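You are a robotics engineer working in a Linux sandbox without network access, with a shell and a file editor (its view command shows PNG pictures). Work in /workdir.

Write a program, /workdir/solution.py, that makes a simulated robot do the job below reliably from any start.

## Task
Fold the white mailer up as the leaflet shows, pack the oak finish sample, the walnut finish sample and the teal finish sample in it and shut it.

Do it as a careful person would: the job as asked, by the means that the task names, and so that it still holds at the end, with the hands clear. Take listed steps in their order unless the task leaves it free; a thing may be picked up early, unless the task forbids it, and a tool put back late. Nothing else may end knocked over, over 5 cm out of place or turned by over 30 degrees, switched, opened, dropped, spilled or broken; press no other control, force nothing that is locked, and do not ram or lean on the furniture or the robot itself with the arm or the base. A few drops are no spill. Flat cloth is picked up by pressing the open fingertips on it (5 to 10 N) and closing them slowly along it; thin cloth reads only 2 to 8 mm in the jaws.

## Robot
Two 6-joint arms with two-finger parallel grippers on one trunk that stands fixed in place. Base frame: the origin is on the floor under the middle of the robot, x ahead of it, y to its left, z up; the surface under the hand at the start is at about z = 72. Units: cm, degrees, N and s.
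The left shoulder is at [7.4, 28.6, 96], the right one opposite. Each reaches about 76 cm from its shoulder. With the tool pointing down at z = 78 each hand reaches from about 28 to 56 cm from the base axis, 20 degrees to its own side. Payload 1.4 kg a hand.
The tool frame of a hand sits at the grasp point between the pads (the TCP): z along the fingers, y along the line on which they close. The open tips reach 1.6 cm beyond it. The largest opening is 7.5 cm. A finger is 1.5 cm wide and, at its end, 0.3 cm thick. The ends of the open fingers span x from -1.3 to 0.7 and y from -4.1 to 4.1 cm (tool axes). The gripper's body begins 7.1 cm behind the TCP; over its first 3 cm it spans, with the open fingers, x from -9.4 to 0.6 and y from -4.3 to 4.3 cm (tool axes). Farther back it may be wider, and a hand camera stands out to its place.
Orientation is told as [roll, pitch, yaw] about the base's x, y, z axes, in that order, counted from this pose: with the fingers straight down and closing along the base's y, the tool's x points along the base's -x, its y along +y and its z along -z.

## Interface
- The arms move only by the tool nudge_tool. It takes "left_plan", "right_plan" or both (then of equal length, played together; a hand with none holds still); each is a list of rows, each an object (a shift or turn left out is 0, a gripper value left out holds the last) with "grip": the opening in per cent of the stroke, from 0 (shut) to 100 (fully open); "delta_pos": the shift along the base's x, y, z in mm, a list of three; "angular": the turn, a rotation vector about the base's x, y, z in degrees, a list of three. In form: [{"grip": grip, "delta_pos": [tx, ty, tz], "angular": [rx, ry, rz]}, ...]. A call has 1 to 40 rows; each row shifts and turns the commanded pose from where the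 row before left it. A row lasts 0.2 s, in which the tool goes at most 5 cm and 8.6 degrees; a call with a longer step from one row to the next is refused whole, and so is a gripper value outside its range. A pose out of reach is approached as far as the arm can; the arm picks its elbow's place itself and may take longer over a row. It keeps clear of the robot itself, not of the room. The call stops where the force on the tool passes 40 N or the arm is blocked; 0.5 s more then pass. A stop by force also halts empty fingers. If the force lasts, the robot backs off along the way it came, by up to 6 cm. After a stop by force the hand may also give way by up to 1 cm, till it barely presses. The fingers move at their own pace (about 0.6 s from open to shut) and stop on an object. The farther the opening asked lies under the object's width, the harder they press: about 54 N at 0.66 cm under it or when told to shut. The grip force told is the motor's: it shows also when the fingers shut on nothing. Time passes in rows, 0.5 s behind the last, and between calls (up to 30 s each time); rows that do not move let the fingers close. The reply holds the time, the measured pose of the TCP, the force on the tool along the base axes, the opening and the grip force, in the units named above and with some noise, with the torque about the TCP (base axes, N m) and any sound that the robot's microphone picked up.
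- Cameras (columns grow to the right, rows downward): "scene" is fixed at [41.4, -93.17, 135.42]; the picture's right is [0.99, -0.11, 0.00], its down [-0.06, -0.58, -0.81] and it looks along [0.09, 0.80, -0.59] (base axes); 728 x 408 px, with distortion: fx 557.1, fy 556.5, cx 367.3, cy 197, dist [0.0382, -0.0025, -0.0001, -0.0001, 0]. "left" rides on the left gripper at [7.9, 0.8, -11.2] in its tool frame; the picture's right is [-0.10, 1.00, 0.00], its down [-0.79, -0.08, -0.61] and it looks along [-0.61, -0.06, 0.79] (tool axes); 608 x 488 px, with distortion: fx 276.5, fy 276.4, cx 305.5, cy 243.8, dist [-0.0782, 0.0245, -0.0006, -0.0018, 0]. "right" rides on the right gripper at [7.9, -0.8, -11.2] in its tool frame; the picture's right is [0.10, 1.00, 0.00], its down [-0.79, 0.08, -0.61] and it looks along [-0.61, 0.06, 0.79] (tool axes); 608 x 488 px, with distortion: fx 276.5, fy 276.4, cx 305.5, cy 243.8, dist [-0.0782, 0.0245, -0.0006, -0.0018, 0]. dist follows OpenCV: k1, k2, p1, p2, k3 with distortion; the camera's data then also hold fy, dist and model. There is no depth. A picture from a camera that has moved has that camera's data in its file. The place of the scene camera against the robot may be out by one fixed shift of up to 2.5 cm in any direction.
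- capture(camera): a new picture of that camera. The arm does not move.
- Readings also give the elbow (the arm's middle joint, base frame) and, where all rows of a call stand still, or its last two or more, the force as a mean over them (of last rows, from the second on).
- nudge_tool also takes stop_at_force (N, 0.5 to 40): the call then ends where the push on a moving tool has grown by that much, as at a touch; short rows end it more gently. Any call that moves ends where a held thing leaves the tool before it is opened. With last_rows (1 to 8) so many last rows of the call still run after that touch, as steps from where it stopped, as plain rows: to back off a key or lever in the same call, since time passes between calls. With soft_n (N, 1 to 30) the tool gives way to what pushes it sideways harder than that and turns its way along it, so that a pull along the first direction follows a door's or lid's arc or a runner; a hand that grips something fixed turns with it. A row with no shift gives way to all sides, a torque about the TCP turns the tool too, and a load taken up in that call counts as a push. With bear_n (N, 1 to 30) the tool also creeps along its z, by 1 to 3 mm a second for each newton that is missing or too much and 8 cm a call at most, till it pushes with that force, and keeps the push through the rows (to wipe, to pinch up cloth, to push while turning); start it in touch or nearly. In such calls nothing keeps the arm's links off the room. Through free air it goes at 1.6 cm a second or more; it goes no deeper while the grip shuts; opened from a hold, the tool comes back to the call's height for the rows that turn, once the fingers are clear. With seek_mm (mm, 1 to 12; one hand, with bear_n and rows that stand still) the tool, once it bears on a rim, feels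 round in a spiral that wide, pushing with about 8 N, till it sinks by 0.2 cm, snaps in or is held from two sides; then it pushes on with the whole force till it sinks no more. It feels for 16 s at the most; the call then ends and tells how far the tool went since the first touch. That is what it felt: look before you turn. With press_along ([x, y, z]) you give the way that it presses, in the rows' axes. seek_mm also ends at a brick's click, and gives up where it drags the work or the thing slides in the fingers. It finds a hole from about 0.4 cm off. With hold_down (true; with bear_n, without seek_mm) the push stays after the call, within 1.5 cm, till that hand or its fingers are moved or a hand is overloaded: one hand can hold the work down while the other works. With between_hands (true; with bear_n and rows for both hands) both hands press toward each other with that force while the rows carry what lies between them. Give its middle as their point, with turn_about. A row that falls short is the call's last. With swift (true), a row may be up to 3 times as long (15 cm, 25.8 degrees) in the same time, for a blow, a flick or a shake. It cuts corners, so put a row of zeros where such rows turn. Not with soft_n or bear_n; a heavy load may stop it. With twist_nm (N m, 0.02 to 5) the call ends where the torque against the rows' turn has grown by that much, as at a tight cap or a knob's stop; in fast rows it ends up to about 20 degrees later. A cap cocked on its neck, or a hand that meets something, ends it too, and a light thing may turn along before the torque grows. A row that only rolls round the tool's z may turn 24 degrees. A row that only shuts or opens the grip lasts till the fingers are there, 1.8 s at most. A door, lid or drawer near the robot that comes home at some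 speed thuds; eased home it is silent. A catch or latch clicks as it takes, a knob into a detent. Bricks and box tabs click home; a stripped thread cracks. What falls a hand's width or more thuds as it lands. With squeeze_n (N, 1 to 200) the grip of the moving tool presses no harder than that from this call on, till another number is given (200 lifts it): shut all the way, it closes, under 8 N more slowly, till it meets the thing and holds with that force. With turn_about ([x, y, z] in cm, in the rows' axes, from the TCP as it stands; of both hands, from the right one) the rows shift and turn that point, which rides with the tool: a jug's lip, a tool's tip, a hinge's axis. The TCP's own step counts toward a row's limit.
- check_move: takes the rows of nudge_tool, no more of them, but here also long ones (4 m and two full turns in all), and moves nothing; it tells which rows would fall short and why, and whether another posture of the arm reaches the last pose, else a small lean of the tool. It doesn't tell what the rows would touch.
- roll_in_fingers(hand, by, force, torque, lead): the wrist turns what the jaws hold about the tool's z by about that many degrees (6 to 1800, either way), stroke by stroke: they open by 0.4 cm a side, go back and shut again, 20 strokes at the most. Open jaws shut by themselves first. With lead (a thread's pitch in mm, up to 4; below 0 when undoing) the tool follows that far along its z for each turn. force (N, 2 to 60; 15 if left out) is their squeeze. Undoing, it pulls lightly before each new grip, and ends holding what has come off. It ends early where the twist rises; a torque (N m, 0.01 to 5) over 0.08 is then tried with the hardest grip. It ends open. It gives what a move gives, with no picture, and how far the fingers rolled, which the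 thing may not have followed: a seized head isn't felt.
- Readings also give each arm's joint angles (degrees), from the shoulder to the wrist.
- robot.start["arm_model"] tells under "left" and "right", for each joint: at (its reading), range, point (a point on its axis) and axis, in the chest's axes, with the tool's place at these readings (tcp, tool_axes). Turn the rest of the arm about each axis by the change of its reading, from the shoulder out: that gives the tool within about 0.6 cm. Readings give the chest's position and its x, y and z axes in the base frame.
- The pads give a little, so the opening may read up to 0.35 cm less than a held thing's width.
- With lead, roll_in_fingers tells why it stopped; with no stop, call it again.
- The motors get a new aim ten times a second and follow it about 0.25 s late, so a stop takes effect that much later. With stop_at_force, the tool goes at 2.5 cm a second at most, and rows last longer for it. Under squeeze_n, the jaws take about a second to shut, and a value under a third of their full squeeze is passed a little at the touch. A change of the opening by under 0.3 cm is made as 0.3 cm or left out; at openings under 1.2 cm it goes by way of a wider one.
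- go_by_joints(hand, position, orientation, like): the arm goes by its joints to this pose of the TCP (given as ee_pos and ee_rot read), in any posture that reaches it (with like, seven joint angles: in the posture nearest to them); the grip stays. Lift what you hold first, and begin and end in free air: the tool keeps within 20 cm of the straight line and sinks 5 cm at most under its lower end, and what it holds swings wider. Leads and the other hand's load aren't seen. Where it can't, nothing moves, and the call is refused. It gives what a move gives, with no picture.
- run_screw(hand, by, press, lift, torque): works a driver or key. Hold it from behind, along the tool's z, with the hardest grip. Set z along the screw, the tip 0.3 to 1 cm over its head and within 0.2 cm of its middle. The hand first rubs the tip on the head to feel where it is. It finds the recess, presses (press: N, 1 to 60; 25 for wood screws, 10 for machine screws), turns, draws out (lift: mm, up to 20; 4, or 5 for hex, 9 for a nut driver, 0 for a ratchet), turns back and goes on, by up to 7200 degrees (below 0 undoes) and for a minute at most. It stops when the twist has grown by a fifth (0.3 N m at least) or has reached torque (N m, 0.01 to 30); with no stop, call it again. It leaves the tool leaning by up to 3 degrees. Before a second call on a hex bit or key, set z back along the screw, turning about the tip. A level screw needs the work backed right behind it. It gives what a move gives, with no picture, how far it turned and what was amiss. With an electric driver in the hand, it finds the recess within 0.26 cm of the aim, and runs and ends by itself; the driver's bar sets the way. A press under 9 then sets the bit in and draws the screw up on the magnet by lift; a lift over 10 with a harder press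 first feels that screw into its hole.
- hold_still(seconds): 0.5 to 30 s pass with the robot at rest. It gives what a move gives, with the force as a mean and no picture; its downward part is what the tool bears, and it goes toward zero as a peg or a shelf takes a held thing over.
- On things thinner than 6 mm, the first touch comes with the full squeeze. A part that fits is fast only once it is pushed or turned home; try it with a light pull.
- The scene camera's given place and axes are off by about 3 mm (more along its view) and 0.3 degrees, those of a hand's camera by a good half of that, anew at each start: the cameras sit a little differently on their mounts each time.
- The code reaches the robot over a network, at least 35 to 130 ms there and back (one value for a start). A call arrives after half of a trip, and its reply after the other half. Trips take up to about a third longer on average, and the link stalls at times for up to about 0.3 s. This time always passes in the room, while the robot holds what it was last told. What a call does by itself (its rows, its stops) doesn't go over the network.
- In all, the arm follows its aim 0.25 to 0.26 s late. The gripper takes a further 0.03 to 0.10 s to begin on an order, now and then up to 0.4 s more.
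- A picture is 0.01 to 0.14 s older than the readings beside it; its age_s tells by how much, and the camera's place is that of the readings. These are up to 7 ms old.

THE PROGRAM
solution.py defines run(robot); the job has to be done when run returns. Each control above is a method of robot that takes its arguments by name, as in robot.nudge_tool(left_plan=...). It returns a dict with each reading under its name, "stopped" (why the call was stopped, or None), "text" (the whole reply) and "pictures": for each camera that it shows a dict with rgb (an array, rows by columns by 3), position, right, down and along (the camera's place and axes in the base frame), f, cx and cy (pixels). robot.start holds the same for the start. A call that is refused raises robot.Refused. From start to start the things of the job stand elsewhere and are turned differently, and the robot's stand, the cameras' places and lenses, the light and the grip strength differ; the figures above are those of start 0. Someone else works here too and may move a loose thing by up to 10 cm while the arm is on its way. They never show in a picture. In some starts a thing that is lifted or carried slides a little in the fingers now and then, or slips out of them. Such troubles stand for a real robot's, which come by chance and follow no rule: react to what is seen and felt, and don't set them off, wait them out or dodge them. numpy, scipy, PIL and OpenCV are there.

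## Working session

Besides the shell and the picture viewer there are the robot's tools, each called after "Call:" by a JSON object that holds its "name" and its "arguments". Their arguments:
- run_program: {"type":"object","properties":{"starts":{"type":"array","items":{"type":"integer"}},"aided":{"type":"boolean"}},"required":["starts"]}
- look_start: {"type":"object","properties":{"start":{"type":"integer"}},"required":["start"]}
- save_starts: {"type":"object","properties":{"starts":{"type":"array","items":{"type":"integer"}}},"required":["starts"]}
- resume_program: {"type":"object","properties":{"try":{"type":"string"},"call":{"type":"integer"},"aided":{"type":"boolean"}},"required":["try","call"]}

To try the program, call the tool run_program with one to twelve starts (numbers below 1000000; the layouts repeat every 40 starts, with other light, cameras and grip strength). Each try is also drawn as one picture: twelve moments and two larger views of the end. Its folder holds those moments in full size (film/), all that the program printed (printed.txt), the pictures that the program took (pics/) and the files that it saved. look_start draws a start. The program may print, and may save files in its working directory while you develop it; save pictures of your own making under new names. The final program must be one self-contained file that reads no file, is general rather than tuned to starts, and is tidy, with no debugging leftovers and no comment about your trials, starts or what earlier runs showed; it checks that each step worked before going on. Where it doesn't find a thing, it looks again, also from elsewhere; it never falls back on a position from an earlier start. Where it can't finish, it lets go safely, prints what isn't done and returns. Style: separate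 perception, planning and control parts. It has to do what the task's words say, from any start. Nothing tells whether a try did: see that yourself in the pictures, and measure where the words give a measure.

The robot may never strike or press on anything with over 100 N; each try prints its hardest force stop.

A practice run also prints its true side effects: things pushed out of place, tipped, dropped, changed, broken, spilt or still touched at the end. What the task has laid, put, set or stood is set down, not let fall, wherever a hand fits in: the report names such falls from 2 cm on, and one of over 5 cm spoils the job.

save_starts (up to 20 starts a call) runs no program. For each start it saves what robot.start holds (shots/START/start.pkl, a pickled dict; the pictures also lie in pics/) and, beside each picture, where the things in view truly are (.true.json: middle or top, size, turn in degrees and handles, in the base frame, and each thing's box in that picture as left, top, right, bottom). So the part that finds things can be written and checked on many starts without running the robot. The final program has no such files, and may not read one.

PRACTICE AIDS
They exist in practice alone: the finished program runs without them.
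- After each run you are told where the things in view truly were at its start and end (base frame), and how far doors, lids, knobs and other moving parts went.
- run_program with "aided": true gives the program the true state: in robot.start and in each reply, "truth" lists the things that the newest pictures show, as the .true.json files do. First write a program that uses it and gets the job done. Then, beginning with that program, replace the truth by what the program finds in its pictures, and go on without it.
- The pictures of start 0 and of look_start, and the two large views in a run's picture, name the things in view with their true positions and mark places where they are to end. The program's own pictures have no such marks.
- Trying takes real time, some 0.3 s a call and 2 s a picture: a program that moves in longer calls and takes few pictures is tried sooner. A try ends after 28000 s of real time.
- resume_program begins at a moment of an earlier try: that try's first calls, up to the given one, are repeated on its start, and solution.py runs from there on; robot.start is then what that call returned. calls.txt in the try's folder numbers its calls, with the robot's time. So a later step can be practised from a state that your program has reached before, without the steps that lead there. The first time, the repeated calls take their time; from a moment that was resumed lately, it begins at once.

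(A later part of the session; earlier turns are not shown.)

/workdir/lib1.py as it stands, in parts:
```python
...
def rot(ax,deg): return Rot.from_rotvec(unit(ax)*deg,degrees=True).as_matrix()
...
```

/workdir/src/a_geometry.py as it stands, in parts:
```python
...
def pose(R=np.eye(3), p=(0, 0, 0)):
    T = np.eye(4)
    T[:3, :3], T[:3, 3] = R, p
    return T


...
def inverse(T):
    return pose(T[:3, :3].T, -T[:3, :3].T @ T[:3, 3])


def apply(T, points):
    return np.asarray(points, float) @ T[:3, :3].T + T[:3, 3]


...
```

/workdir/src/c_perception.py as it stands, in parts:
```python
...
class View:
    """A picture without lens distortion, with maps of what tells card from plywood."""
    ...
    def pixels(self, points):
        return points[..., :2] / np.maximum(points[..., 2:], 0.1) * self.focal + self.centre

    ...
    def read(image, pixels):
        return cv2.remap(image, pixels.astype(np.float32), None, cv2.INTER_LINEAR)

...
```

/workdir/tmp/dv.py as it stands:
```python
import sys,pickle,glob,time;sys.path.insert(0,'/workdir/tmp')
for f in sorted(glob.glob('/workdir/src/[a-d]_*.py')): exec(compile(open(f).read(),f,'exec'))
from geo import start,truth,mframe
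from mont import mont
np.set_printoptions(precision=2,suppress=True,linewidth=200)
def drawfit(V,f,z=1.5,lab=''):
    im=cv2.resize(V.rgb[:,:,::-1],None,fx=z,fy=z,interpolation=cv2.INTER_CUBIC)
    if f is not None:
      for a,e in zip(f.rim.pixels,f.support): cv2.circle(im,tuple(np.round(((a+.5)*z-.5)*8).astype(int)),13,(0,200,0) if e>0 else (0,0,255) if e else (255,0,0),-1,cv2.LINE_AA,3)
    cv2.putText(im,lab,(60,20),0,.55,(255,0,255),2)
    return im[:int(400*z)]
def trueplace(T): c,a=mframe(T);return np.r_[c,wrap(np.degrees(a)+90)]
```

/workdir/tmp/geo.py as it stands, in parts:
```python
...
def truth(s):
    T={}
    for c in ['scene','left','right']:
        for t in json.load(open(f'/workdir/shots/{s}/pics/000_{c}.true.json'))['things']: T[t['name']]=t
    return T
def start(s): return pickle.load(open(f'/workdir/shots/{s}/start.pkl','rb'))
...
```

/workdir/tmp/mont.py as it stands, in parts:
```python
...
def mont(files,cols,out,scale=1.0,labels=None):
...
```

```bash
cd /workdir; for e in e8 e9 e10 e11 e12 e13 e14; do echo "## $e"; cat $e.py; done; echo; cat fake.py; echo; cat model.py; cat mk.sh res.py; cat tmp/geo.py tmp/mont.py tmp/t5.py
```

```text
## e8
X=np.array([1.,0,0]);Y=np.array([0,1.,0])
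def side(s,psi,lo,lr=0): return ori(-s*psi,-lr,s*lo)
def gripfront(b,s,lo,fw):
    H='L' if s>0 else 'R';p=pol([-5.65,s*5,0],-X,fw,3.4);P=lambda t:rot(Y,-t)@side(s,90,lo)
    t=90-fw;up=-P(t)[:,2]
    b.go('g0',**{H:[at(p+[-1,s*4,12],P(t),5),at(p+up*5,P(t),5),at(p,P(t),5)]},v=2.5,free='fw')
    b.go('g1',**{H:at(p,P(t),0)},wait=3,squeeze_n=25)
    p=np.array([-5.65,s*5,3.55])
    return lambda N=0,f=np.zeros(3),t=0:at(p,P(t),0,f=f-N*Z)
def carry(b,H,hd,xy,head,n=12):
    o0=b.o.copy();h0=heading(b);o1=np.array([*xy,72.]);W=[]
    p,R,g,f=hd(1.5)
    for t in np.linspace(0,1,n+1):
        Q=rot(Z,h0+(head-h0)*t);o=o0+(o1-o0)*min(1,t*1.5)
        W.append((b.Q.T@(o+Q@p-b.o),b.Q.T@Q@R,0,(f[0],b.Q.T@(o+Q@f[1]-b.o))))
    b.go('carry',**{H:W},v=1.5,w=5,wait=2);b.o=o;b.Q=Q
    if b.fake: b.r.T['white mailer'].update(centre=[*xy,72.1],yaw=head-90)
def letgo(b,s,hd,lo):
    H='L' if s>0 else 'R';p,R,g,f=hd()
    b.go('open',**{H:[(p,R,0,None),(p,R,3,None)]},wait=2)
    b.go('off',**{H:[(p-R[:,2]*5,R,3,None),(p+[-1,s*6,12],R,3,None)]},free='fw')
def ear(b,s,e):
    H='L' if s>0 else 'R';k='lr'[s<0]+('be' if e>0 else 'fe');w=b.A['bw' if e>0 else 'fw'];z=3.0
    hinge=np.array([e*(5.65+z/np.tan(np.radians(w))),s*9.49,z]);n=s*Y;u=-e*X
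    if e>0: pose=lambda a:side(s,*[np.interp(a,[0,50,90,140],v) for v in ([10,35,65,80],[48,42,32,25],[0,8,15,15])])
    else: pose=lambda a:side(s,80,25)
    p=hinge+4.1*n-2.2*u
    b.go('e0',**{H:[at(p+5*n+[0,0,9],pose(0)),at(p+5*n+[0,0,2],pose(0)),at(p,pose(0))]},free='')
    a=swing(b,H,hinge,n,0,150,4.0,pose,1.8,3.5,k,u=u,off=0.8,step=20)
    b.note(b.r.hold_still(seconds=6));b.A[k]=78
    P=lambda a:at(hinge+4*(n*cs(a)[0]+u*cs(a)[1])+0.9*(n*cs(a)[1]-u*cs(a)[0]),pose(max(a,90)))
    b.go('e1',**{H:[P(a) for a in (125,100,75,60)]},v=2.5)
    b.go('e2',**{H:at([0,s*17,11],pose(90))},free=k)
def main(b):
    if b.fake:
        b.go('init',L=at([-7,8,17],ori(-90,-6,22)));b.go('init',R=at([30,-30,92],ori(0),0),world=True)
    b.A=dict(fw=81,bw=82)
    hd=gripfront(b,1,25,81)
    carry(b,'L',hd,(40,12),0)
    b.cap('scene');b.sync();b.A['fw']=90
    b.go('hold',L=hd(12),v=1)
    ear(b,-1,1);ear(b,-1,-1);b.cap('scene')
    letgo(b,1,hd,30);b.cap('scene');b.sync();b.A['fw']=81
    hd=gripfront(b,-1,30,81);b.go('hold',R=hd(12),v=1);b.A['fw']=90
    b.cap('scene');b.sync()
    ear(b,1,1);ear(b,1,-1);b.cap('scene')
    letgo(b,-1,hd,30);b.cap('scene','left','right');b.log(b.angles())
## e9
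def main(b):
    fl='row rwt riw rbe rfe base'
    P=lambda lr:ori(0,-lr,0);y=-8.6;nf=not b.fake
    def RP(F,g,l,z=7.0,px=-3.0):
        R=P(l);c=np.array([px,y,z]);return (c-R@[0.6,0,-7.1],R,g,(-F*Z*nf,c))
    for F,l,g in ((0,51,2),(8,51,1.25),(15,51,1.25),(22,51,1.25),(28,51,1.25),(28,51,0.9),(28,51,1.3),(28,51,0.9),(28,51,1.3)):
        r=b.go('hold',R=RP(F,g,l,7.4 if F else 8.5),v=0.7,w=3,wait=3,squeeze_n=30,free=fl)
        p,R=b.meas('right');b.log('   ',r['right_ee_rot'],'corner %.2f'%((p+R@[.65,0,1.6])[2]-72),'rail %.2f'%((p+R@[.6,0,-7.1])[2]-72))
        if 'click' in r['text']: break
    b.go('hold',R=[RP(0,1.3,51,8.3),RP(0,3,51,9)],v=0.7,wait=3)
## e10
def main(b):
    b.A=dict(fw=90,bw=90,rbe=90,rfe=90,row=90,rwt=90,riw=90)
    s=1;P=lean(48,s*103,-s*90)
    W=lambda a,y=11.8:at(pol([5.65,s*y,0],X,a,11,1.1),P)
    b.go('rb2',L=[W(80),W(80,18),at([2,21,11],P)],v=2.5,free='llw')
    b.cap('scene');b.sync()
    hd=grabbed(b,-1)
    b.go('hold',R=hd(12),v=0.7,w=2,wait=3,squeeze_n=30);b.track()
    ear(b,1,1);b.track();ear(b,1,-1);b.track();poke(b,1)
    sideflap(b,1,hd);b.track()
    lock(b,1)
    b.go('hold',L=palm(1,3,1.25),v=0.7,w=2,wait=2)
    b.cap('scene','left','right')
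## e11
def main(b):
    lock(b,1)
    b.go('hold',L=palm(1,2,0,y=9.3),v=0.7,w=2,wait=2)
    b.cap('scene')
## e12
def main(b):
    b.A=dict(fw=90,bw=90,rbe=90,rfe=90,row=90,rwt=90,riw=90,lbe=90,lfe=90,low=90,lwt=90,liw=90)
    b.cap('scene');b.sync()
    b.go('hold',L=palm(1,18*(not b.fake),0,y=9.3),v=0.7,w=3,wait=2)
    b.go('hold',L=palm(1,2,0,y=9.3),v=1,w=3,wait=2)
    unwall(b,1)
    wing(b,1)
    b.cap('scene','left');b.sync()
    hd=corner(b,1)
    b.go('hold',L=hd(10),v=1,w=3,wait=2)
    b.cap('scene','left')
## e13
def main(b):
    b.A=dict(fw=90,bw=90,rbe=90,rfe=90,row=90,rwt=90,riw=90,lbe=90,lfe=90,low=90,lwt=90,liw=90,llw=89)
    b.go('look',L=at([-3,21,14],flat(1,25,50)))
    unwall(b,-1)
    b.go('away',R=at([-2,-18,12],ori(30,-25,-10),7))
    b.cap('left');b.sync()
    for i,n in enumerate(('oak','walnut','teal')): sample(b,n,i)
    b.cap('left');b.sync()
    hd=corner(b,1)
    b.go('hold',L=hd(10),v=1,w=3,wait=2)
    b.go('w',R=at([0,-22,13],flat(-1,12)))
    wing(b,-1)
    tuck(b)
    b.cap('scene','right')
## e14
def main(b):
    b.A=dict(fw=90,bw=90,rbe=90,rfe=90,row=90,rwt=90,riw=90,lbe=90,lfe=90,low=90,lwt=90,liw=90,llw=89,rlw=89,tuck=85)
    b.go("away",R=[at([-5,-12,16],lean(60,-125,140)),at([-7,-10,12],lean(55,-116,-150)),at([-7,-8,10],lean(55,-116,-95))],free="")
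    unwall(b,1)
    b.cap('left','right');b.sync()
    shut(b)

"""offline check: python fake.py START [x y]"""
import sys,pickle,numpy as np,os
sys.path.insert(0,'/workdir/tmp')
import model as M; from geo import truth,start
from scipy.spatial.transform import Rotation as Rot
PLAT=dict(p=M.box((-20,15),(-36,36),(79,85.3)))
class Fake:
    class Refused(Exception): pass
    fake=True
    def __init__(s,st,T):
        s.start=dict(st,truth=list(T.values())); s.T=T; s.tag=''; s.obst=None; s.t=0
        s.P={h:M.H(M.rmat(st[h+'_ee_rot']),st[h+'_ee_pos']) for h in M.KIN}; s.q={h:np.delete(st[h+'_joint angles'],2) for h in M.KIN}; s.o={h:7.5 for h in M.KIN}; s.hist=[]; s.sunk={}
    def reply(s):
        r=dict(t=round(s.t,1),stopped=None,text='',truth=list(s.T.values()),pictures={})
        for h in M.KIN:
            r.update({h+'_ee_pos':s.P[h][:3,3].copy(),h+'_ee_rot':Rot.from_matrix(s.P[h][:3,:3]@M.R0).as_euler('xyz',degrees=True),h+'_force':[0,0,0],h+'_opening':s.o[h],h+'_finger_force':0,h+'_joint angles':np.insert(s.q[h],2,0)})
        return r
    def setcmd(s,cmd):
        for h,(p,R) in cmd.items(): s.P[h]=M.H(R,p)
    def capture(s,camera): return s.reply()
    def hold_still(s,seconds): s.t+=seconds;return s.reply()
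    def nudge_tool(s,left_plan=None,right_plan=None,**kw):
        pl={h:p for h,p in (('left',left_plan),('right',right_plan)) if p}; n=len(next(iter(pl.values()))); s.t+=0.2*n+0.6
        bc=(99,'','');cl=(99,);pc=(99,);err=0;low=(99,);lim={h:99 for h in pl}
        for i in range(n):
            for h,p in pl.items():
                r=p[i];T=s.P[h];T[:3,3]+=np.array(r.get('delta_pos',[0,0,0]))/10;T[:3,:3]=Rot.from_rotvec(r.get('angular',[0,0,0]),degrees=True).as_matrix()@T[:3,:3]
                if 'grip' in r: s.o[h]=r['grip']*0.075
                s.sunk[h]=max(0,72-min(M.ap(T,[0,g*s.o[h]/2,1.6])[2] for g in(1,-1)));s.q[h],e=M.KIN[h].ik(T,s.q[h]);err=max(err,e);lim[h]=min(lim[h],np.abs(s.q[h][:,None]-M.KIN[h].lim).min())
            if i%2==0 or i==n-1:
                S={h:M.arm_shapes(h,s.q[h],s.o[h]) for h in M.KIN}
                cl=min(cl,M.clearance(S['left'],S['right'],skip=()))
                for h in pl:
                    if s.obst is not None: bc=min(bc,M.clearance({h[0]+'.'+k:v for k,v in S[h].items()},s.obst,skip=()))
                    pc=min(pc,M.clearance({k:v for k,v in S[h].items() if k not in('upper','elbow')},PLAT,skip=()))
                    pc=min(pc,(min(v[:,0].min() for k,v in S[h].items() if k in('cam','rod','motor','m5','rail'))-13,'x13'))
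                    low=min(low,min((v[:,2].min()-72+s.sunk[h],k) for k,v in S[h].items() if k not in('f1','f2')))
        s.hist.append((s.tag,{h:M.arm_shapes(h,s.q[h],s.o[h]) for h in M.KIN}))
        bad=err>0.1 or cl[0]<1.5 or pc[0]<2 or low[0]<0.3 or bc[0]<0.7
        if bad or VERB: print('!!' if bad else '  ',s.tag,'ik%.1f'%err,'arms %.1f %s %s'%cl,'plat %.1f %s'%pc[:2],'low %.1f %s'%low,'card %.1f %s %s'%bc if bc[0]<90 else '',*[f'{h[0]}{np.round(s.q[h]).astype(int)} lim{lim[h]:.0f}' for h in pl])
        return s.reply()
VERB='-v' in sys.argv
if __name__=='__main__':
    a=[x for x in sys.argv[1:] if x!='-v'];T=truth(int(a[0]))
    if len(a)>1: T['white mailer'].update(tilt=0,centre=[float(a[1]),float(a[2]),72.1],yaw=-90+(float(a[3]) if len(a)>3 else 0))
    st=start(int(a[0]))
    if 'None' not in open('/workdir/resume.py').read(): r=pickle.load(open('/workdir/tmp/resume.pkl','rb'));st.update(r);T.update({t['name']:t for t in r.get('truth',[])})
    f=Fake(st,T);g={};exec(open('/workdir/solution.py').read(),g);os.chdir('/tmp');g['run'](f);print('time',round(f.t))
    pickle.dump(f.hist,open('/workdir/tmp/hist.pkl','wb'))

import numpy as np, cv2, pickle
from scipy.spatial.transform import Rotation as Rot
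R0=np.diag([-1.,1,-1])
def rmat(rpy): return Rot.from_euler('xyz',rpy,degrees=True).as_matrix()@R0
def unit(v): v=np.array(v,float); return v/np.linalg.norm(v)
def rot(ax,deg):
    x,y,z=unit(ax);a=np.radians(deg);K=np.array([[0,-z,y],[z,0,-x],[-y,x,0]]);return np.eye(3)+np.sin(a)*K+(1-np.cos(a))*K@K
def frame(z,x):
    z=unit(z); x=unit(np.array(x,float)-z*np.dot(x,z)); return np.column_stack([x,np.cross(z,x),z])
def H(R=np.eye(3),p=(0,0,0)):
    T=np.eye(4);T[:3,:3]=R;T[:3,3]=p;return T
def about(p,ax,deg):
    R=rot(ax,deg);return H(R,p-R@p)
def ap(T,P): return np.asarray(P)@T[:3,:3].T+T[:3,3]
AM=pickle.load(open('/workdir/shots/0/start.pkl','rb'))['arm_model']
J=[0,1,3,4,5,6]
class Kin:
    def __init__(s,h,am=AM):
        m=am[h];s.q0=np.array(m['at'])[J];s.lim=np.array(m['range'])[J]
        s.pt=np.array(m['point'])[J]+[0,0,96];s.ax=np.array([unit(m['axis'][j]) for j in J])
        s.T0=H(Rot.from_matrix(np.array(m['tool_axes']).T).as_matrix(),np.array(m['tcp'])+[0,0,96])
    def chain(s,q):
        T=np.eye(4);P=[];A=[]
        for i in range(6):
            P.append(ap(T,s.pt[i]));A.append(T[:3,:3]@s.ax[i]);T=T@about(s.pt[i],s.ax[i],q[i]-s.q0[i])
        return T@s.T0,np.array(P),np.array(A)
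    def ik(s,T,q=None,it=40):
        q=s.q0.copy() if q is None else np.array(q,float)
        for k in range(it):
            F,P,A=s.chain(q)
            e=np.r_[T[:3,3]-F[:3,3],20*Rot.from_matrix(T[:3,:3]@F[:3,:3].T).as_rotvec()]
            if np.linalg.norm(e)<0.01: break
            Jm=np.vstack([np.cross(A,F[:3,3]-P).T,20*A.T])
            d=np.degrees(np.linalg.solve(Jm.T@Jm+0.5*np.eye(6),Jm.T@e));d*=min(1,25/np.abs(d).max())
            q=np.clip(q+d,s.lim[:,0],s.lim[:,1])
        return q,np.linalg.norm(e)
KIN={h:Kin(h) for h in ('left','right')}
def box(x,y,z): return np.array([[a,b,c] for a in x for b in y for c in z],float)
def cyl(a,b,r,n=10):
    d=unit(b-a);u=unit(np.cross(d,[0.3,0.5,0.81]));v=np.cross(d,u);t=np.arange(n)*2*np.pi/n
    ring=r*(np.outer(np.cos(t),u)+np.outer(np.sin(t),v));return np.vstack([a+ring,b+ring])
def finger(o,sg):
    P=[]
    for z,x0,x1,t in [(1.6,-0.6,0.65,0.25),(-3.5,-5.2,0.65,1.45),(-6.9,-6.5,0.65,2.35)]:
        P+=[[x,sg*(o/2+y),z] for x in (x0,x1) for y in (0,t)]
    return np.array(P)
def hand_shapes(o):
    return dict(f1=finger(o,1),f2=finger(o,-1),root=box((-9.6,0.6),(-o/2-2.3,o/2+2.3),(-6.3,-7.6)),rail=box((-9.4,0.6),(-4.3,4.3),(-7.1,-10.1)),
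      motor=cyl(np.array([-4.35,0,-10]),np.array([-4.35,0,-20.]),3.0),rod=box((-2,9),(-.6,.6),(-11,-12.2)),cam=box((7.7,11.2),(-2,2),(-10.6,-14.3)))
def arm_shapes(h,q,o):
    T,P,A=KIN[h].chain(q);S={k:ap(T,v) for k,v in hand_shapes(o).items()}
    w5=ap(T,[-4.35,0,-16.66]);d=unit(P[4]-w5)
    S['m5']=cyl(w5+3*d,w5+9.3*d,3.1)
    S['m4']=cyl(P[3]-3.6*A[3],P[3]+3.6*A[3],3.2)
    S['l4']=np.vstack([cyl(P[3]-3*A[3],P[3]+3*A[3],2.5),cyl(w5+3*d,w5+8*d,2.8)])
    f=unit(P[3]-P[2]);n=np.cross(A[2],f);n*=np.sign(np.dot(n,P[2]-P[1]))
    k=P[2]+f*4+n*5.5
    S['fore']=cyl(k,P[3],3.0);S['elbow']=np.vstack([cyl(P[2]-4*A[2],P[2]+4*A[2],3.5),cyl(k-3.5*A[2],k+3.5*A[2],3.2)]);S['upper']=cyl(P[1],P[2],3.3)
    return S
def gjk(A,B):
    """distance of two convex hulls (Frank-Wolfe w/ line search; 0 if they meet)"""
    v=A.mean(0)-B.mean(0)
    for i in range(200):
        w=A[np.argmin(A@v)]-B[np.argmax(B@v)];n=np.linalg.norm(v)
        if n<0.02: return 0.
        if n-w@v/n<0.03: break
        d=w-v;v=v+np.clip(-v@d/(d@d),0,1)*d
    return float(np.linalg.norm(v))
def clearance(SA,SB,skip=('f1','f2')):
    best=(99,'','')
    C=[(np.linalg.norm(a.mean(0)-b.mean(0))-np.linalg.norm(a-a.mean(0),axis=1).max()-np.linalg.norm(b-b.mean(0),axis=1).max(),i,j) for i,a in SA.items() for j,b in SB.items() if i not in skip and j not in skip]
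    for lo,i,j in sorted(C):
        if lo>best[0]: break
        best=min(best,(gjk(SA[i],SB[j]),i,j))
    return best
#!/bin/bash
cd /workdir; e=$1; shift; cat resume.py lib1.py blank.py $(for x in ${e//,/ }; do echo $x.py; done) > solution.py; python fake.py "$@"
"""res.py RUN TAG [n] : call number after the n-th (1-based, -1 last) go with this tag; writes resume.py"""
import sys,glob,pickle,numpy as np,re
d=glob.glob(f'/workdir/runs/{int(sys.argv[1]):03d}_*')[0];rec=pickle.load(open(d+'/rec.pkl','rb'))
n=int(sys.argv[3]) if len(sys.argv)>3 else 1
c=[r for r in rec if r[0]==sys.argv[2]];e=c[n-1 if n>0 else n];r=e[2]
L=[l for l in open(d+'/calls.txt') if re.search(r'\b%.1f\b'%r['t'],l)]
print(d.split('/')[-1],[l.strip()[:60] for l in L])
cmd={h:(p.round(4).tolist(),R.round(6).tolist()) for h,(p,R) in e[1].items()}
st=e[3] if len(e)>3 else {}
open('/workdir/resume.py','w').write('RESUME='+repr(dict(cmd=cmd,**st))+'\n')
pickle.dump({k:v for k,v in r.items() if k!='pictures'},open('/workdir/tmp/resume.pkl','wb'))
import json,pickle,numpy as np,cv2,collections
def truth(s):
    T={}
    for c in ['scene','left','right']:
        for t in json.load(open(f'/workdir/shots/{s}/pics/000_{c}.true.json'))['things']: T[t['name']]=t
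    return T
def start(s): return pickle.load(open(f'/workdir/shots/{s}/start.pkl','rb'))
def project(cam,P):
    d=P-cam['position']
    z=d@cam['along'];x=d@cam['right']/z;y=d@cam['down']/z
    k1,k2,p1,p2,k3=cam['dist'];r2=x*x+y*y;g=1+k1*r2+k2*r2**2+k3*r2**3
    xd=x*g+2*p1*x*y+p2*(r2+2*x*x);yd=y*g+p1*(r2+2*y*y)+2*p2*x*y
    return np.stack([cam['f']*xd+cam['cx'],cam['fy']*yd+cam['cy']],-1)
def mframe(T):
    m=T['white mailer'];c=np.array(m['centre'][:2]);a=np.radians(m['yaw'])
    # refine yaw from axes
    v=[]
    for n,t in T.items():
        if 'axis' in t:
            b=np.arctan2(t['axis'][1],t['axis'][0]); v.append((b-a+np.pi/4)%(np.pi/2)-np.pi/4)
    a+=np.mean(v)
    return c,a
if __name__=='__main__':
    D=collections.defaultdict(list)
    for s in range(40):
        T=truth(s);c,a=mframe(T);R=np.array([[np.cos(a),-np.sin(a)],[np.sin(a),np.cos(a)]])
        for n,t in T.items():
            if 'mailer' in n and n!='white mailer':
                for k in ['centre','pivot','top']:
                    if k in t: D[n,k].append((np.array(t[k][:2])-c)@R)
                if 'handles' in t: D[n,'handle'].append((np.array(t['handles'][0][:2])-c)@R)
                if 'axis' in t: D[n,'axis'].append((np.array(t['axis'][:2]))@R)
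                if 'shut_open' in t: D[n,'so'].append(t['shut_open'])
    for k in sorted(D): print(k,len(D[k]),np.round(np.mean(D[k],0),2),np.round(np.std(D[k],0),2))
import cv2,numpy as np,sys
def mont(files,cols,out,scale=1.0,labels=None):
    ims=[]
    for i,f in enumerate(files):
        im=cv2.imread(f) if isinstance(f,str) else f
        im=cv2.resize(im,None,fx=scale,fy=scale,interpolation=cv2.INTER_AREA if scale<1 else cv2.INTER_CUBIC)
        cv2.putText(im,str(labels[i] if labels else i),(5,20),0,0.7,(0,255,255),2)
        ims.append(im)
    h=max(i.shape[0] for i in ims);w=max(i.shape[1] for i in ims)
    rows=(len(ims)+cols-1)//cols
    M=np.zeros((rows*h,cols*w,3),np.uint8)
    for i,im in enumerate(ims):
        M[(i//cols)*h:(i//cols)*h+im.shape[0],(i%cols)*w:(i%cols)*w+im.shape[1]]=im
    cv2.imwrite(out,M)
from dv import *
ims=[]
for n in (0,3,5,8,12,17,20,21,26,28,35,38):
    st=start(n);T=truth(n);V=View(st['pictures']['right']);b=T['sample board'];k=12
    x,y=np.meshgrid(np.arange(-18,18,1/k),np.arange(-9,9,1/k));P=apply(pose(rot(Z,b['yaw']+90),[*b['centre'][:2],75]),np.stack([x,-y,0*x],-1))
    ims.append(np.ascontiguousarray(V.read(V.rgb,V.pixels(apply(inverse(V.read_pose),P)))[:,:,::-1]))
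    print(n,b['centre'],b['yaw'],[(np.round(rot(Z,-b['yaw']-90)@(np.array(T[s+' finish sample']['centre'])-b['centre']),1)[:2].tolist(),T[s+' finish sample']['yaw']-b['yaw']) for s in('oak','walnut','teal')],st['right_ee_pos'])
mont(ims,4,'z.png',1)
```

```bash
cd /workdir/tmp; cat > t5.py <<'E'
from dv import *
ims=[]
for n in (0,3,5,8,12,17,20,21,26,28,35,38):
    st=start(n);T=truth(n);V=View(st['pictures']['right']);b=T['walnut finish sample'];k=12
    x,y=np.meshgrid(np.arange(-18,18,1/k),np.arange(-9,9,1/k));P=apply(pose(rot(Z,b['yaw']+90),[*b['centre'][:2],75]),np.stack([x,-y,0*x],-1))
    ims.append(np.ascontiguousarray(V.read(V.rgb,V.pixels(apply(inverse(V.read_pose),P)))[:,:,::-1]))
mont(ims,4,'z.png',1)
for n in range(40):
    T=truth(n);b=T['walnut finish sample']
    print(n,b['centre'],b['yaw'],[(np.round(rot(Z,-b['yaw']-90)@(np.array(T[s+' finish sample']['centre'])-b['centre']),1)[:2].tolist(),T[s+' finish sample']['yaw']-b['yaw']) for s in('oak','teal')],start(n)['right_ee_pos'],[k for k in T if 'mailer' not in k and 'finish' not in k])
E
rm -f z.png; python t5.py
```

```text
0 [45.9, -29.3, 74.2] 66.0 [([-9.0, -0.0], 0.0), ([9.0, 0.1], 0.0)] [31.55, -23.66, 95.49] ['sample board']
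1 [50.8, -25.8, 74.2] -85.0 [([-9.0, -0.0], 0.0), ([9.0, 0.0], 0.0)] [32.07, -22.96, 96.14] ['sample board']
2 [34.5, -27.4, 74.2] -124.0 [([-8.9, 0.0], 0.0), ([9.0, 0.0], 0.0)] [37.39, -29.85, 93.31] ['sample board']
3 [51.2, -24.9, 74.2] -65.0 [([-9.0, 0.0], 0.0), ([9.0, -0.1], 0.0)] [24.03, -48.56, 97.7] ['white shop rag', 'lipping strip']
4 [40.2, -15.3, 74.2] -104.0 [([-9.0, 0.0], 0.0), ([9.1, -0.0], 0.0)] [31.93, -9.35, 93.53] ['sample board']
5 [39.1, -20.7, 74.2] -78.0 [([-9.0, 0.1], 0.0), ([9.1, -0.1], 0.0)] [34.28, -19.55, 97.02] ['sample board']
6 [40.5, -15.3, 74.2] 111.0 [([-9.1, 0.1], 0.0), ([9.0, -0.0], 0.0)] [32.7, -6.79, 93.34] ['sample board']
7 [47.3, -25.7, 74.2] 111.0 [([-9.0, 0.0], 0.0), ([9.0, -0.0], 0.0)] [32.42, -22.47, 97.17] ['sample board']
8 [43.4, -26.3, 74.2] -108.0 [([-8.9, 0.0], 0.0), ([9.0, -0.0], 0.0)] [34.82, -18.45, 93.22] ['sample board']
9 [46.0, -18.5, 74.2] 99.0 [([-9.0, -0.1], 0.0), ([9.0, -0.0], 0.0)] [25.71, -46.8, 97.65] ['white shop rag', 'lipping strip']
10 [44.9, -28.5, 74.2] -69.0 [([-9.0, 0.0], 0.0), ([9.0, -0.1], 0.0)] [40.03, -35.47, 93.22] ['sample board']
11 [31.9, -13.8, 74.2] 85.0 [([-8.9, 0.0], 0.0), ([9.0, 0.1], 0.0)] [36.92, -13.43, 93.2] ['sample board']
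12 [46.9, -16.5, 74.2] -83.0 [([-9.0, 0.1], 0.0), ([9.0, -0.1], 0.0)] [30.3, -13.83, 99.56] ['sample board']
13 [42.2, -21.9, 74.2] -79.0 [([-9.1, 0.0], 0.0), ([9.0, -0.0], 0.0)] [29.53, -15.54, 98.79] ['sample board']
14 [41.9, 24.6, 74.2] -159.0 [([-8.9, -0.1], 0.0), ([9.0, 0.1], 0.0)] [27.05, 3.49, 95.36] ['sample board', 'white shop rag', 'lipping strip']
15 [54.0, -26.0, 74.2] -80.0 [([-9.0, 0.1], 0.0), ([9.0, -0.1], 0.0)] [35.94, -24.25, 93.26] ['sample board']
16 [43.8, -22.2, 74.2] -74.0 [([-9.1, -0.0], 0.0), ([9.0, 0.0], 0.0)] [35.26, -17.7, 93.34] ['sample board']
17 [37.6, -14.4, 74.2] -73.0 [([-9.0, 0.0], 0.0), ([9.0, -0.0], 0.0)] [30.54, -13.6, 97.03] ['sample board']
18 [44.9, -11.0, 74.2] -89.0 [([-9.0, 0.1], 0.0), ([9.0, -0.1], 0.0)] [36.83, -14.0, 93.2] ['sample board']
19 [47.9, -21.9, 74.2] -93.0 [([-9.0, -0.1], 0.0), ([9.0, 0.1], 0.0)] [31.05, -54.67, 93.35] ['white shop rag', 'lipping strip']
20 [54.2, -14.5, 74.2] 33.0 [([-9.0, 0.0], 0.0), ([9.0, 0.0], 0.0)] [35.94, -48.44, 92.84] ['lipping strip', 'white shop rag', 'painted trim']
21 [45.8, -25.0, 74.2] -94.0 [([-8.9, -0.1], 0.0), ([9.0, 0.0], 0.0)] [32.02, -23.08, 96.23] ['sample board']
22 [44.4, -31.0, 74.2] -105.0 [([-8.9, 0.1], 0.0), ([9.0, -0.1], 0.0)] [32.9, -28.5, 96.05] ['sample board']
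23 [49.1, -27.1, 74.2] 61.0 [([-9.0, -0.1], 0.0), ([9.0, 0.1], 0.0)] [23.55, -49.49, 98.43] ['white shop rag', 'lipping strip']
24 [39.5, -19.1, 74.2] -98.0 [([-9.0, 0.0], 0.0), ([9.0, 0.1], 0.0)] [30.11, -14.34, 96.74] ['sample board']
25 [47.7, -31.3, 74.2] -70.0 [([-9.0, -0.0], 0.0), ([9.0, 0.0], 0.0)] [29.86, -25.74, 102.78] []
26 [49.2, -10.7, 74.2] 21.0 [([-9.0, -0.1], 0.0), ([9.0, -0.0], 0.0)] [28.7, -42.56, 96.34] ['white shop rag', 'lipping strip', 'sample board']
27 [34.2, -22.2, 74.2] -56.0 [([-9.0, 0.0], 0.0), ([9.0, -0.0], 0.0)] [29.15, -16.36, 99.02] ['sample board']
28 [40.4, -17.9, 74.2] -98.0 [([-9.0, -0.1], 0.0), ([9.0, 0.1], 0.0)] [31.4, -11.41, 95.71] ['sample board']
29 [53.5, -17.2, 74.2] 75.0 [([-9.0, 0.1], 0.0), ([8.9, -0.1], 0.0)] [34.55, -50.51, 93.21] ['lipping strip', 'white shop rag']
30 [47.4, -21.8, 74.2] -92.0 [([-9.0, 0.1], 0.0), ([9.0, -0.1], 0.0)] [24.2, -48.79, 95.95] ['white shop rag', 'lipping strip']
31 [41.8, -18.3, 74.2] -76.0 [([-8.9, 0.1], 0.0), ([9.1, 0.0], 0.0)] [25.99, -46.83, 98.01] ['lipping strip', 'white shop rag']
32 [36.7, -13.1, 74.2] -83.0 [([-9.0, -0.0], 0.0), ([9.0, -0.1], 0.0)] [27.4, -44.44, 93.11] ['lipping strip']
33 [42.9, -15.9, 74.2] 85.0 [([-9.0, 0.0], 0.0), ([8.9, 0.1], 0.0)] [28.19, -43.65, 95.34] ['lipping strip', 'painted trim']
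34 [53.2, -15.9, 74.2] 89.0 [([-9.0, 0.0], 0.0), ([9.0, -0.0], 0.0)] [25.96, -46.82, 98.62] ['white shop rag', 'lipping strip']
35 [44.0, -12.2, 74.2] -87.0 [([-9.0, -0.0], 0.0), ([8.9, 0.0], 0.0)] [27.31, -44.99, 97.14] ['white shop rag', 'lipping strip']
36 [54.1, -26.1, 74.2] 111.0 [([-9.0, 0.0], 0.0), ([9.0, -0.0], 0.0)] [22.66, -49.57, 98.12] ['white shop rag', 'lipping strip']
37 [41.1, -28.9, 74.2] -86.0 [([-9.0, -0.1], 0.0), ([9.0, 0.1], 0.0)] [31.6, -23.7, 99.57] ['sample board']
38 [50.1, -14.9, 74.2] -27.0 [([-9.0, -0.1], 0.0), ([8.9, 0.1], 0.0)] [36.91, -13.72, 93.29] ['sample board']
39 [42.8, -20.9, 74.2] -109.0 [([-9.0, 0.1], 0.0), ([8.9, -0.1], 0.0)] [25.09, -47.64, 100.15] ['lipping strip', 'white shop rag']
```

View /workdir/tmp/z.png

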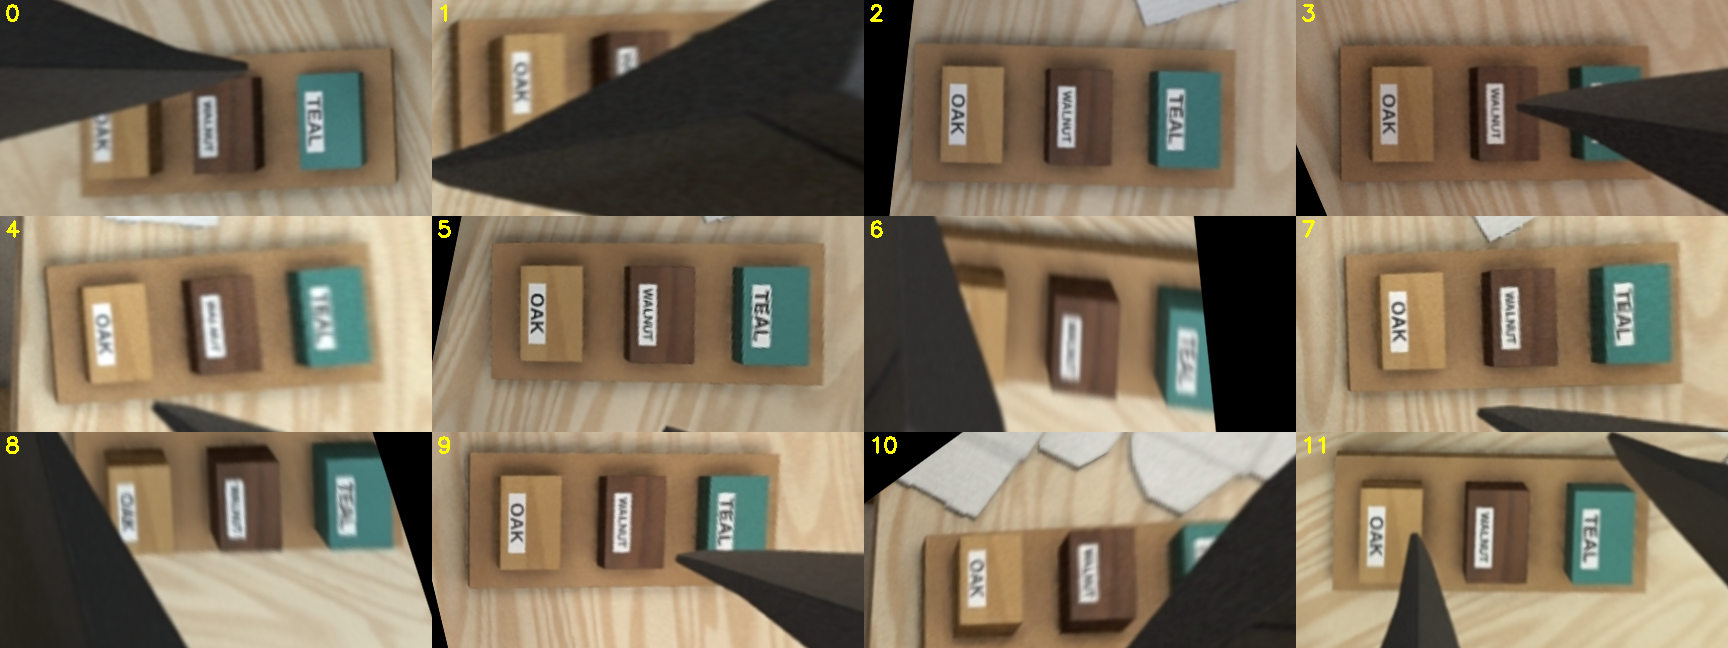

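```bash
cd /workdir; ls runs | tail -42 | tr '\n' ' '; echo; cat tmp/t2.py; python - <<'E'
import pickle,glob
for d in sorted(glob.glob('/workdir/runs/0[3-6]*')):
    try: r=pickle.load(open(d+'/rec.pkl','rb'))
    except Exception as e: continue
    if r and int(d.split('/')[-1][:3])>=36: print(d[-11:],len(r),r[0][0],r[0][2]['t'],r[-1][0],r[-1][2]['t'])
E
ls runs/069_start21; head -c 1500 runs/069_start21/calls.txt; wc runs/069_start21/calls.txt
```

```text
032_start21 033_start21 034_start21 035_start21 036_start21 037_start21 038_start21 039_start21 040_start21 041_start21 042_start21 043_start21 044_start21 045_start21 046_start21 047_start21 048_start21 049_start21 050_start21 051_start21 052_start21 053_start21 054_start21 055_start21 056_start21 057_start21 058_start21 059_start21 060_start21 061_start21 062_start21 063_start21 064_start21 065_start21 066_start21 067_start21 068_start21 069_start21 070_start12 070_start21 070_start28 070_start37 
from dv import *
D,_=pickle.load(open('cal.pkl','rb'));t0=time.time();TR={}
for n in D:
    L=pickle.load(open(f'/workdir/runs/070_start{n}/log.pkl','rb'));st=start(n);tr=Tracker(st);tp=trueplace(truth(n));tr.expect(tp+[1,1,2],3,5)
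    by={s:[d for d in D[n] if d['h']==NAME[s] and d['good']>80] for s in NAME};Vs={}
    def ev():
        o=[]
        for s in NAME:
            E=[]
            for d in by[s][12:]:
                q=tr.arms[s].solve(d['Tr']@inverse(tr.mounts[s]),d['q']);q=q+tr.arms[s].sag(q)
                A=inverse(on_table(tr.place))@tr.camera(s,q,tr.error(s))@inverse(tr.mounts[s]);B=inverse(on_table(tp))@d['Tc']@inverse(tr.mounts[s])
                E.append(np.r_[A[:3,3]-B[:3,3],turn_vector(A[:3,:3]@B[:3,:3].T)])
            o.append(np.sqrt((np.array(E)**2).mean(0)))
        return o
    for k in range(12):
        for s in NAME:
            d=by[s][k];V=View(L[d['i']][2]['pictures'][d['h']]);q=tr.joints_of(s,V,d['q']);f=tr.fit(s,V,q,tr.place,tr.angles,{})
            if f.share()>.75: tr.accept(f)
            else: print('bad',n,s,k,f.share())
        if k in(1,3,5,11): print(n,k+1,*ev())
    print(tr.place-tp,tr.error(1),tr.error(-1));TR[n]=tr
pickle.dump(TR,open('trk.pkl','wb'));print(time.time()-t0)
036_start21 50 park 35.8 rel 143.1
037_start21 33 away 156.6 off 228.8
038_start21 53 park 35.8 away 166.1
039_start21 54 g0 168.1 off 275.9
040_start21 23 e0 182.6 e2 217.9
041_start21 25 s0 221.0 back 257.5
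042_start21 12 out 260.3 open 275.2
043_start21 40 e0 182.6 open 251.2
044_start21 13 s0 225.6 vee 243.1
045_start21 4 pinch 245.6 open 254.1
046_start21 8 lean 247.6 open 266.1
047_start21 13 hold 264.1 open 293.8
048_start21 14 lean 248.3 open 279.2
049_start21 7 hold 274.7 hold 290.4
050_start21 10 hold 251.4 hold 275.4
051_start21 40 rb2 284.5 hold 358.3
052_start21 46 rb2 284.5 hold 364.6
053_start21 7 palm 351.7 hold 364.6
054_start21 8 low 351.1 hold 368.1
055_start21 5 low 351.1 hold 359.8
056_start21 19 hold 362.8 hold 403.2
057_start21 5 look 395.0 away 402.5
058_start21 56 look 395.0 t5 522.6
059_start21 1 w0 1.4 w0 1.4
060_start21 43 w0 467.3 up 568.8
061_start21 41 w0 467.3 up 565.4
062_start21 34 t0 491.2 up 571.6
063_start21 32 t0 491.2 up 571.7
064_start21 35 t0 491.2 up 569.9
065_start21 5 away 532.9 h0 540.0
066_start21 18 away 534.9 up 573.1
067_start21 21 away 534.9 up 575.9
068_start21 21 away 534.9 up 575.8
069_start21 21 away 534.9 up 578.0
calls.txt
film
film.png
log.pkl
log.txt
pics
printed.txt
rec.pkl
solution.py
1 1.2 s nudge_tool
2 3.8 s nudge_tool
3 5.3 s nudge_tool
4 7.9 s nudge_tool
5 9.1 s nudge_tool
6 10.2 s nudge_tool
7 11.2 s nudge_tool
8 12.8 s nudge_tool
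9 13.0 s capture
10 14.6 s nudge_tool
11 16.2 s nudge_tool
12 18.9 s nudge_tool
13 20.1 s nudge_tool
14 21.2 s nudge_tool
15 22.2 s nudge_tool
16 23.9 s nudge_tool
17 24.0 s capture
18 25.4 s nudge_tool
19 27.1 s nudge_tool
20 29.7 s nudge_tool
21 31.0 s nudge_tool
22 32.8 s nudge_tool
23 32.9 s capture
24 34.0 s nudge_tool
25 35.8 s nudge_tool
26 37.0 s nudge_tool
27 39.9 s nudge_tool
28 41.1 s nudge_tool
29 42.4 s nudge_tool
30 44.2 s nudge_tool
31 47.0 s nudge_tool
32 48.3 s nudge_tool
33 49.8 s nudge_tool
34 50.8 s nudge_tool
35 52.1 s nudge_tool
36 53.9 s nudge_tool
37 56.9 s nudge_tool
38 58.1 s nudge_tool
39 61.4 s nudge_tool
40 64.2 s nudge_tool
41 65.3 s nudge_tool
42 66.3 s nudge_tool
43 67.3 s nudge_tool
44 68.2 s nudge_tool
45 69.0 s nudge_tool
46 75.6 s hold_still
47 78.3 s nudge_tool
48 81.1 s nudge_tool
49 85.9 s nudge_tool
50 88.8 s nudge_tool
51 88.9 s capture
52 90.3 s nudge_tool
53 91.4 s nudge_tool
54 92.4 s nudge_tool
55 93.5 s nudge_tool
56 94.3 s nudge_tool
57 95.1 s nudge_tool
58 96.0 s nudge_tool
59 96.8 s nudge_tool
60 97.8 s nudge_tool
61 98.8 s nudge_tool
62 99.7 s nudge_tool
63 115.3 s hold_still
64 118.8 s nudge_tool
65 121.2 s nudge_tool
66 124.0 s nudge_tool
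67 125.7 s nudge_tool
68 126.7 s nudge_tool
69 127.8 s nudge_tool
70 128.8 s nudge_tool
71 129.8 s nudge_tool
72 130.9 s nudge_tool
73 1 322 1288 7114 runs/069_start21/calls.txt
```

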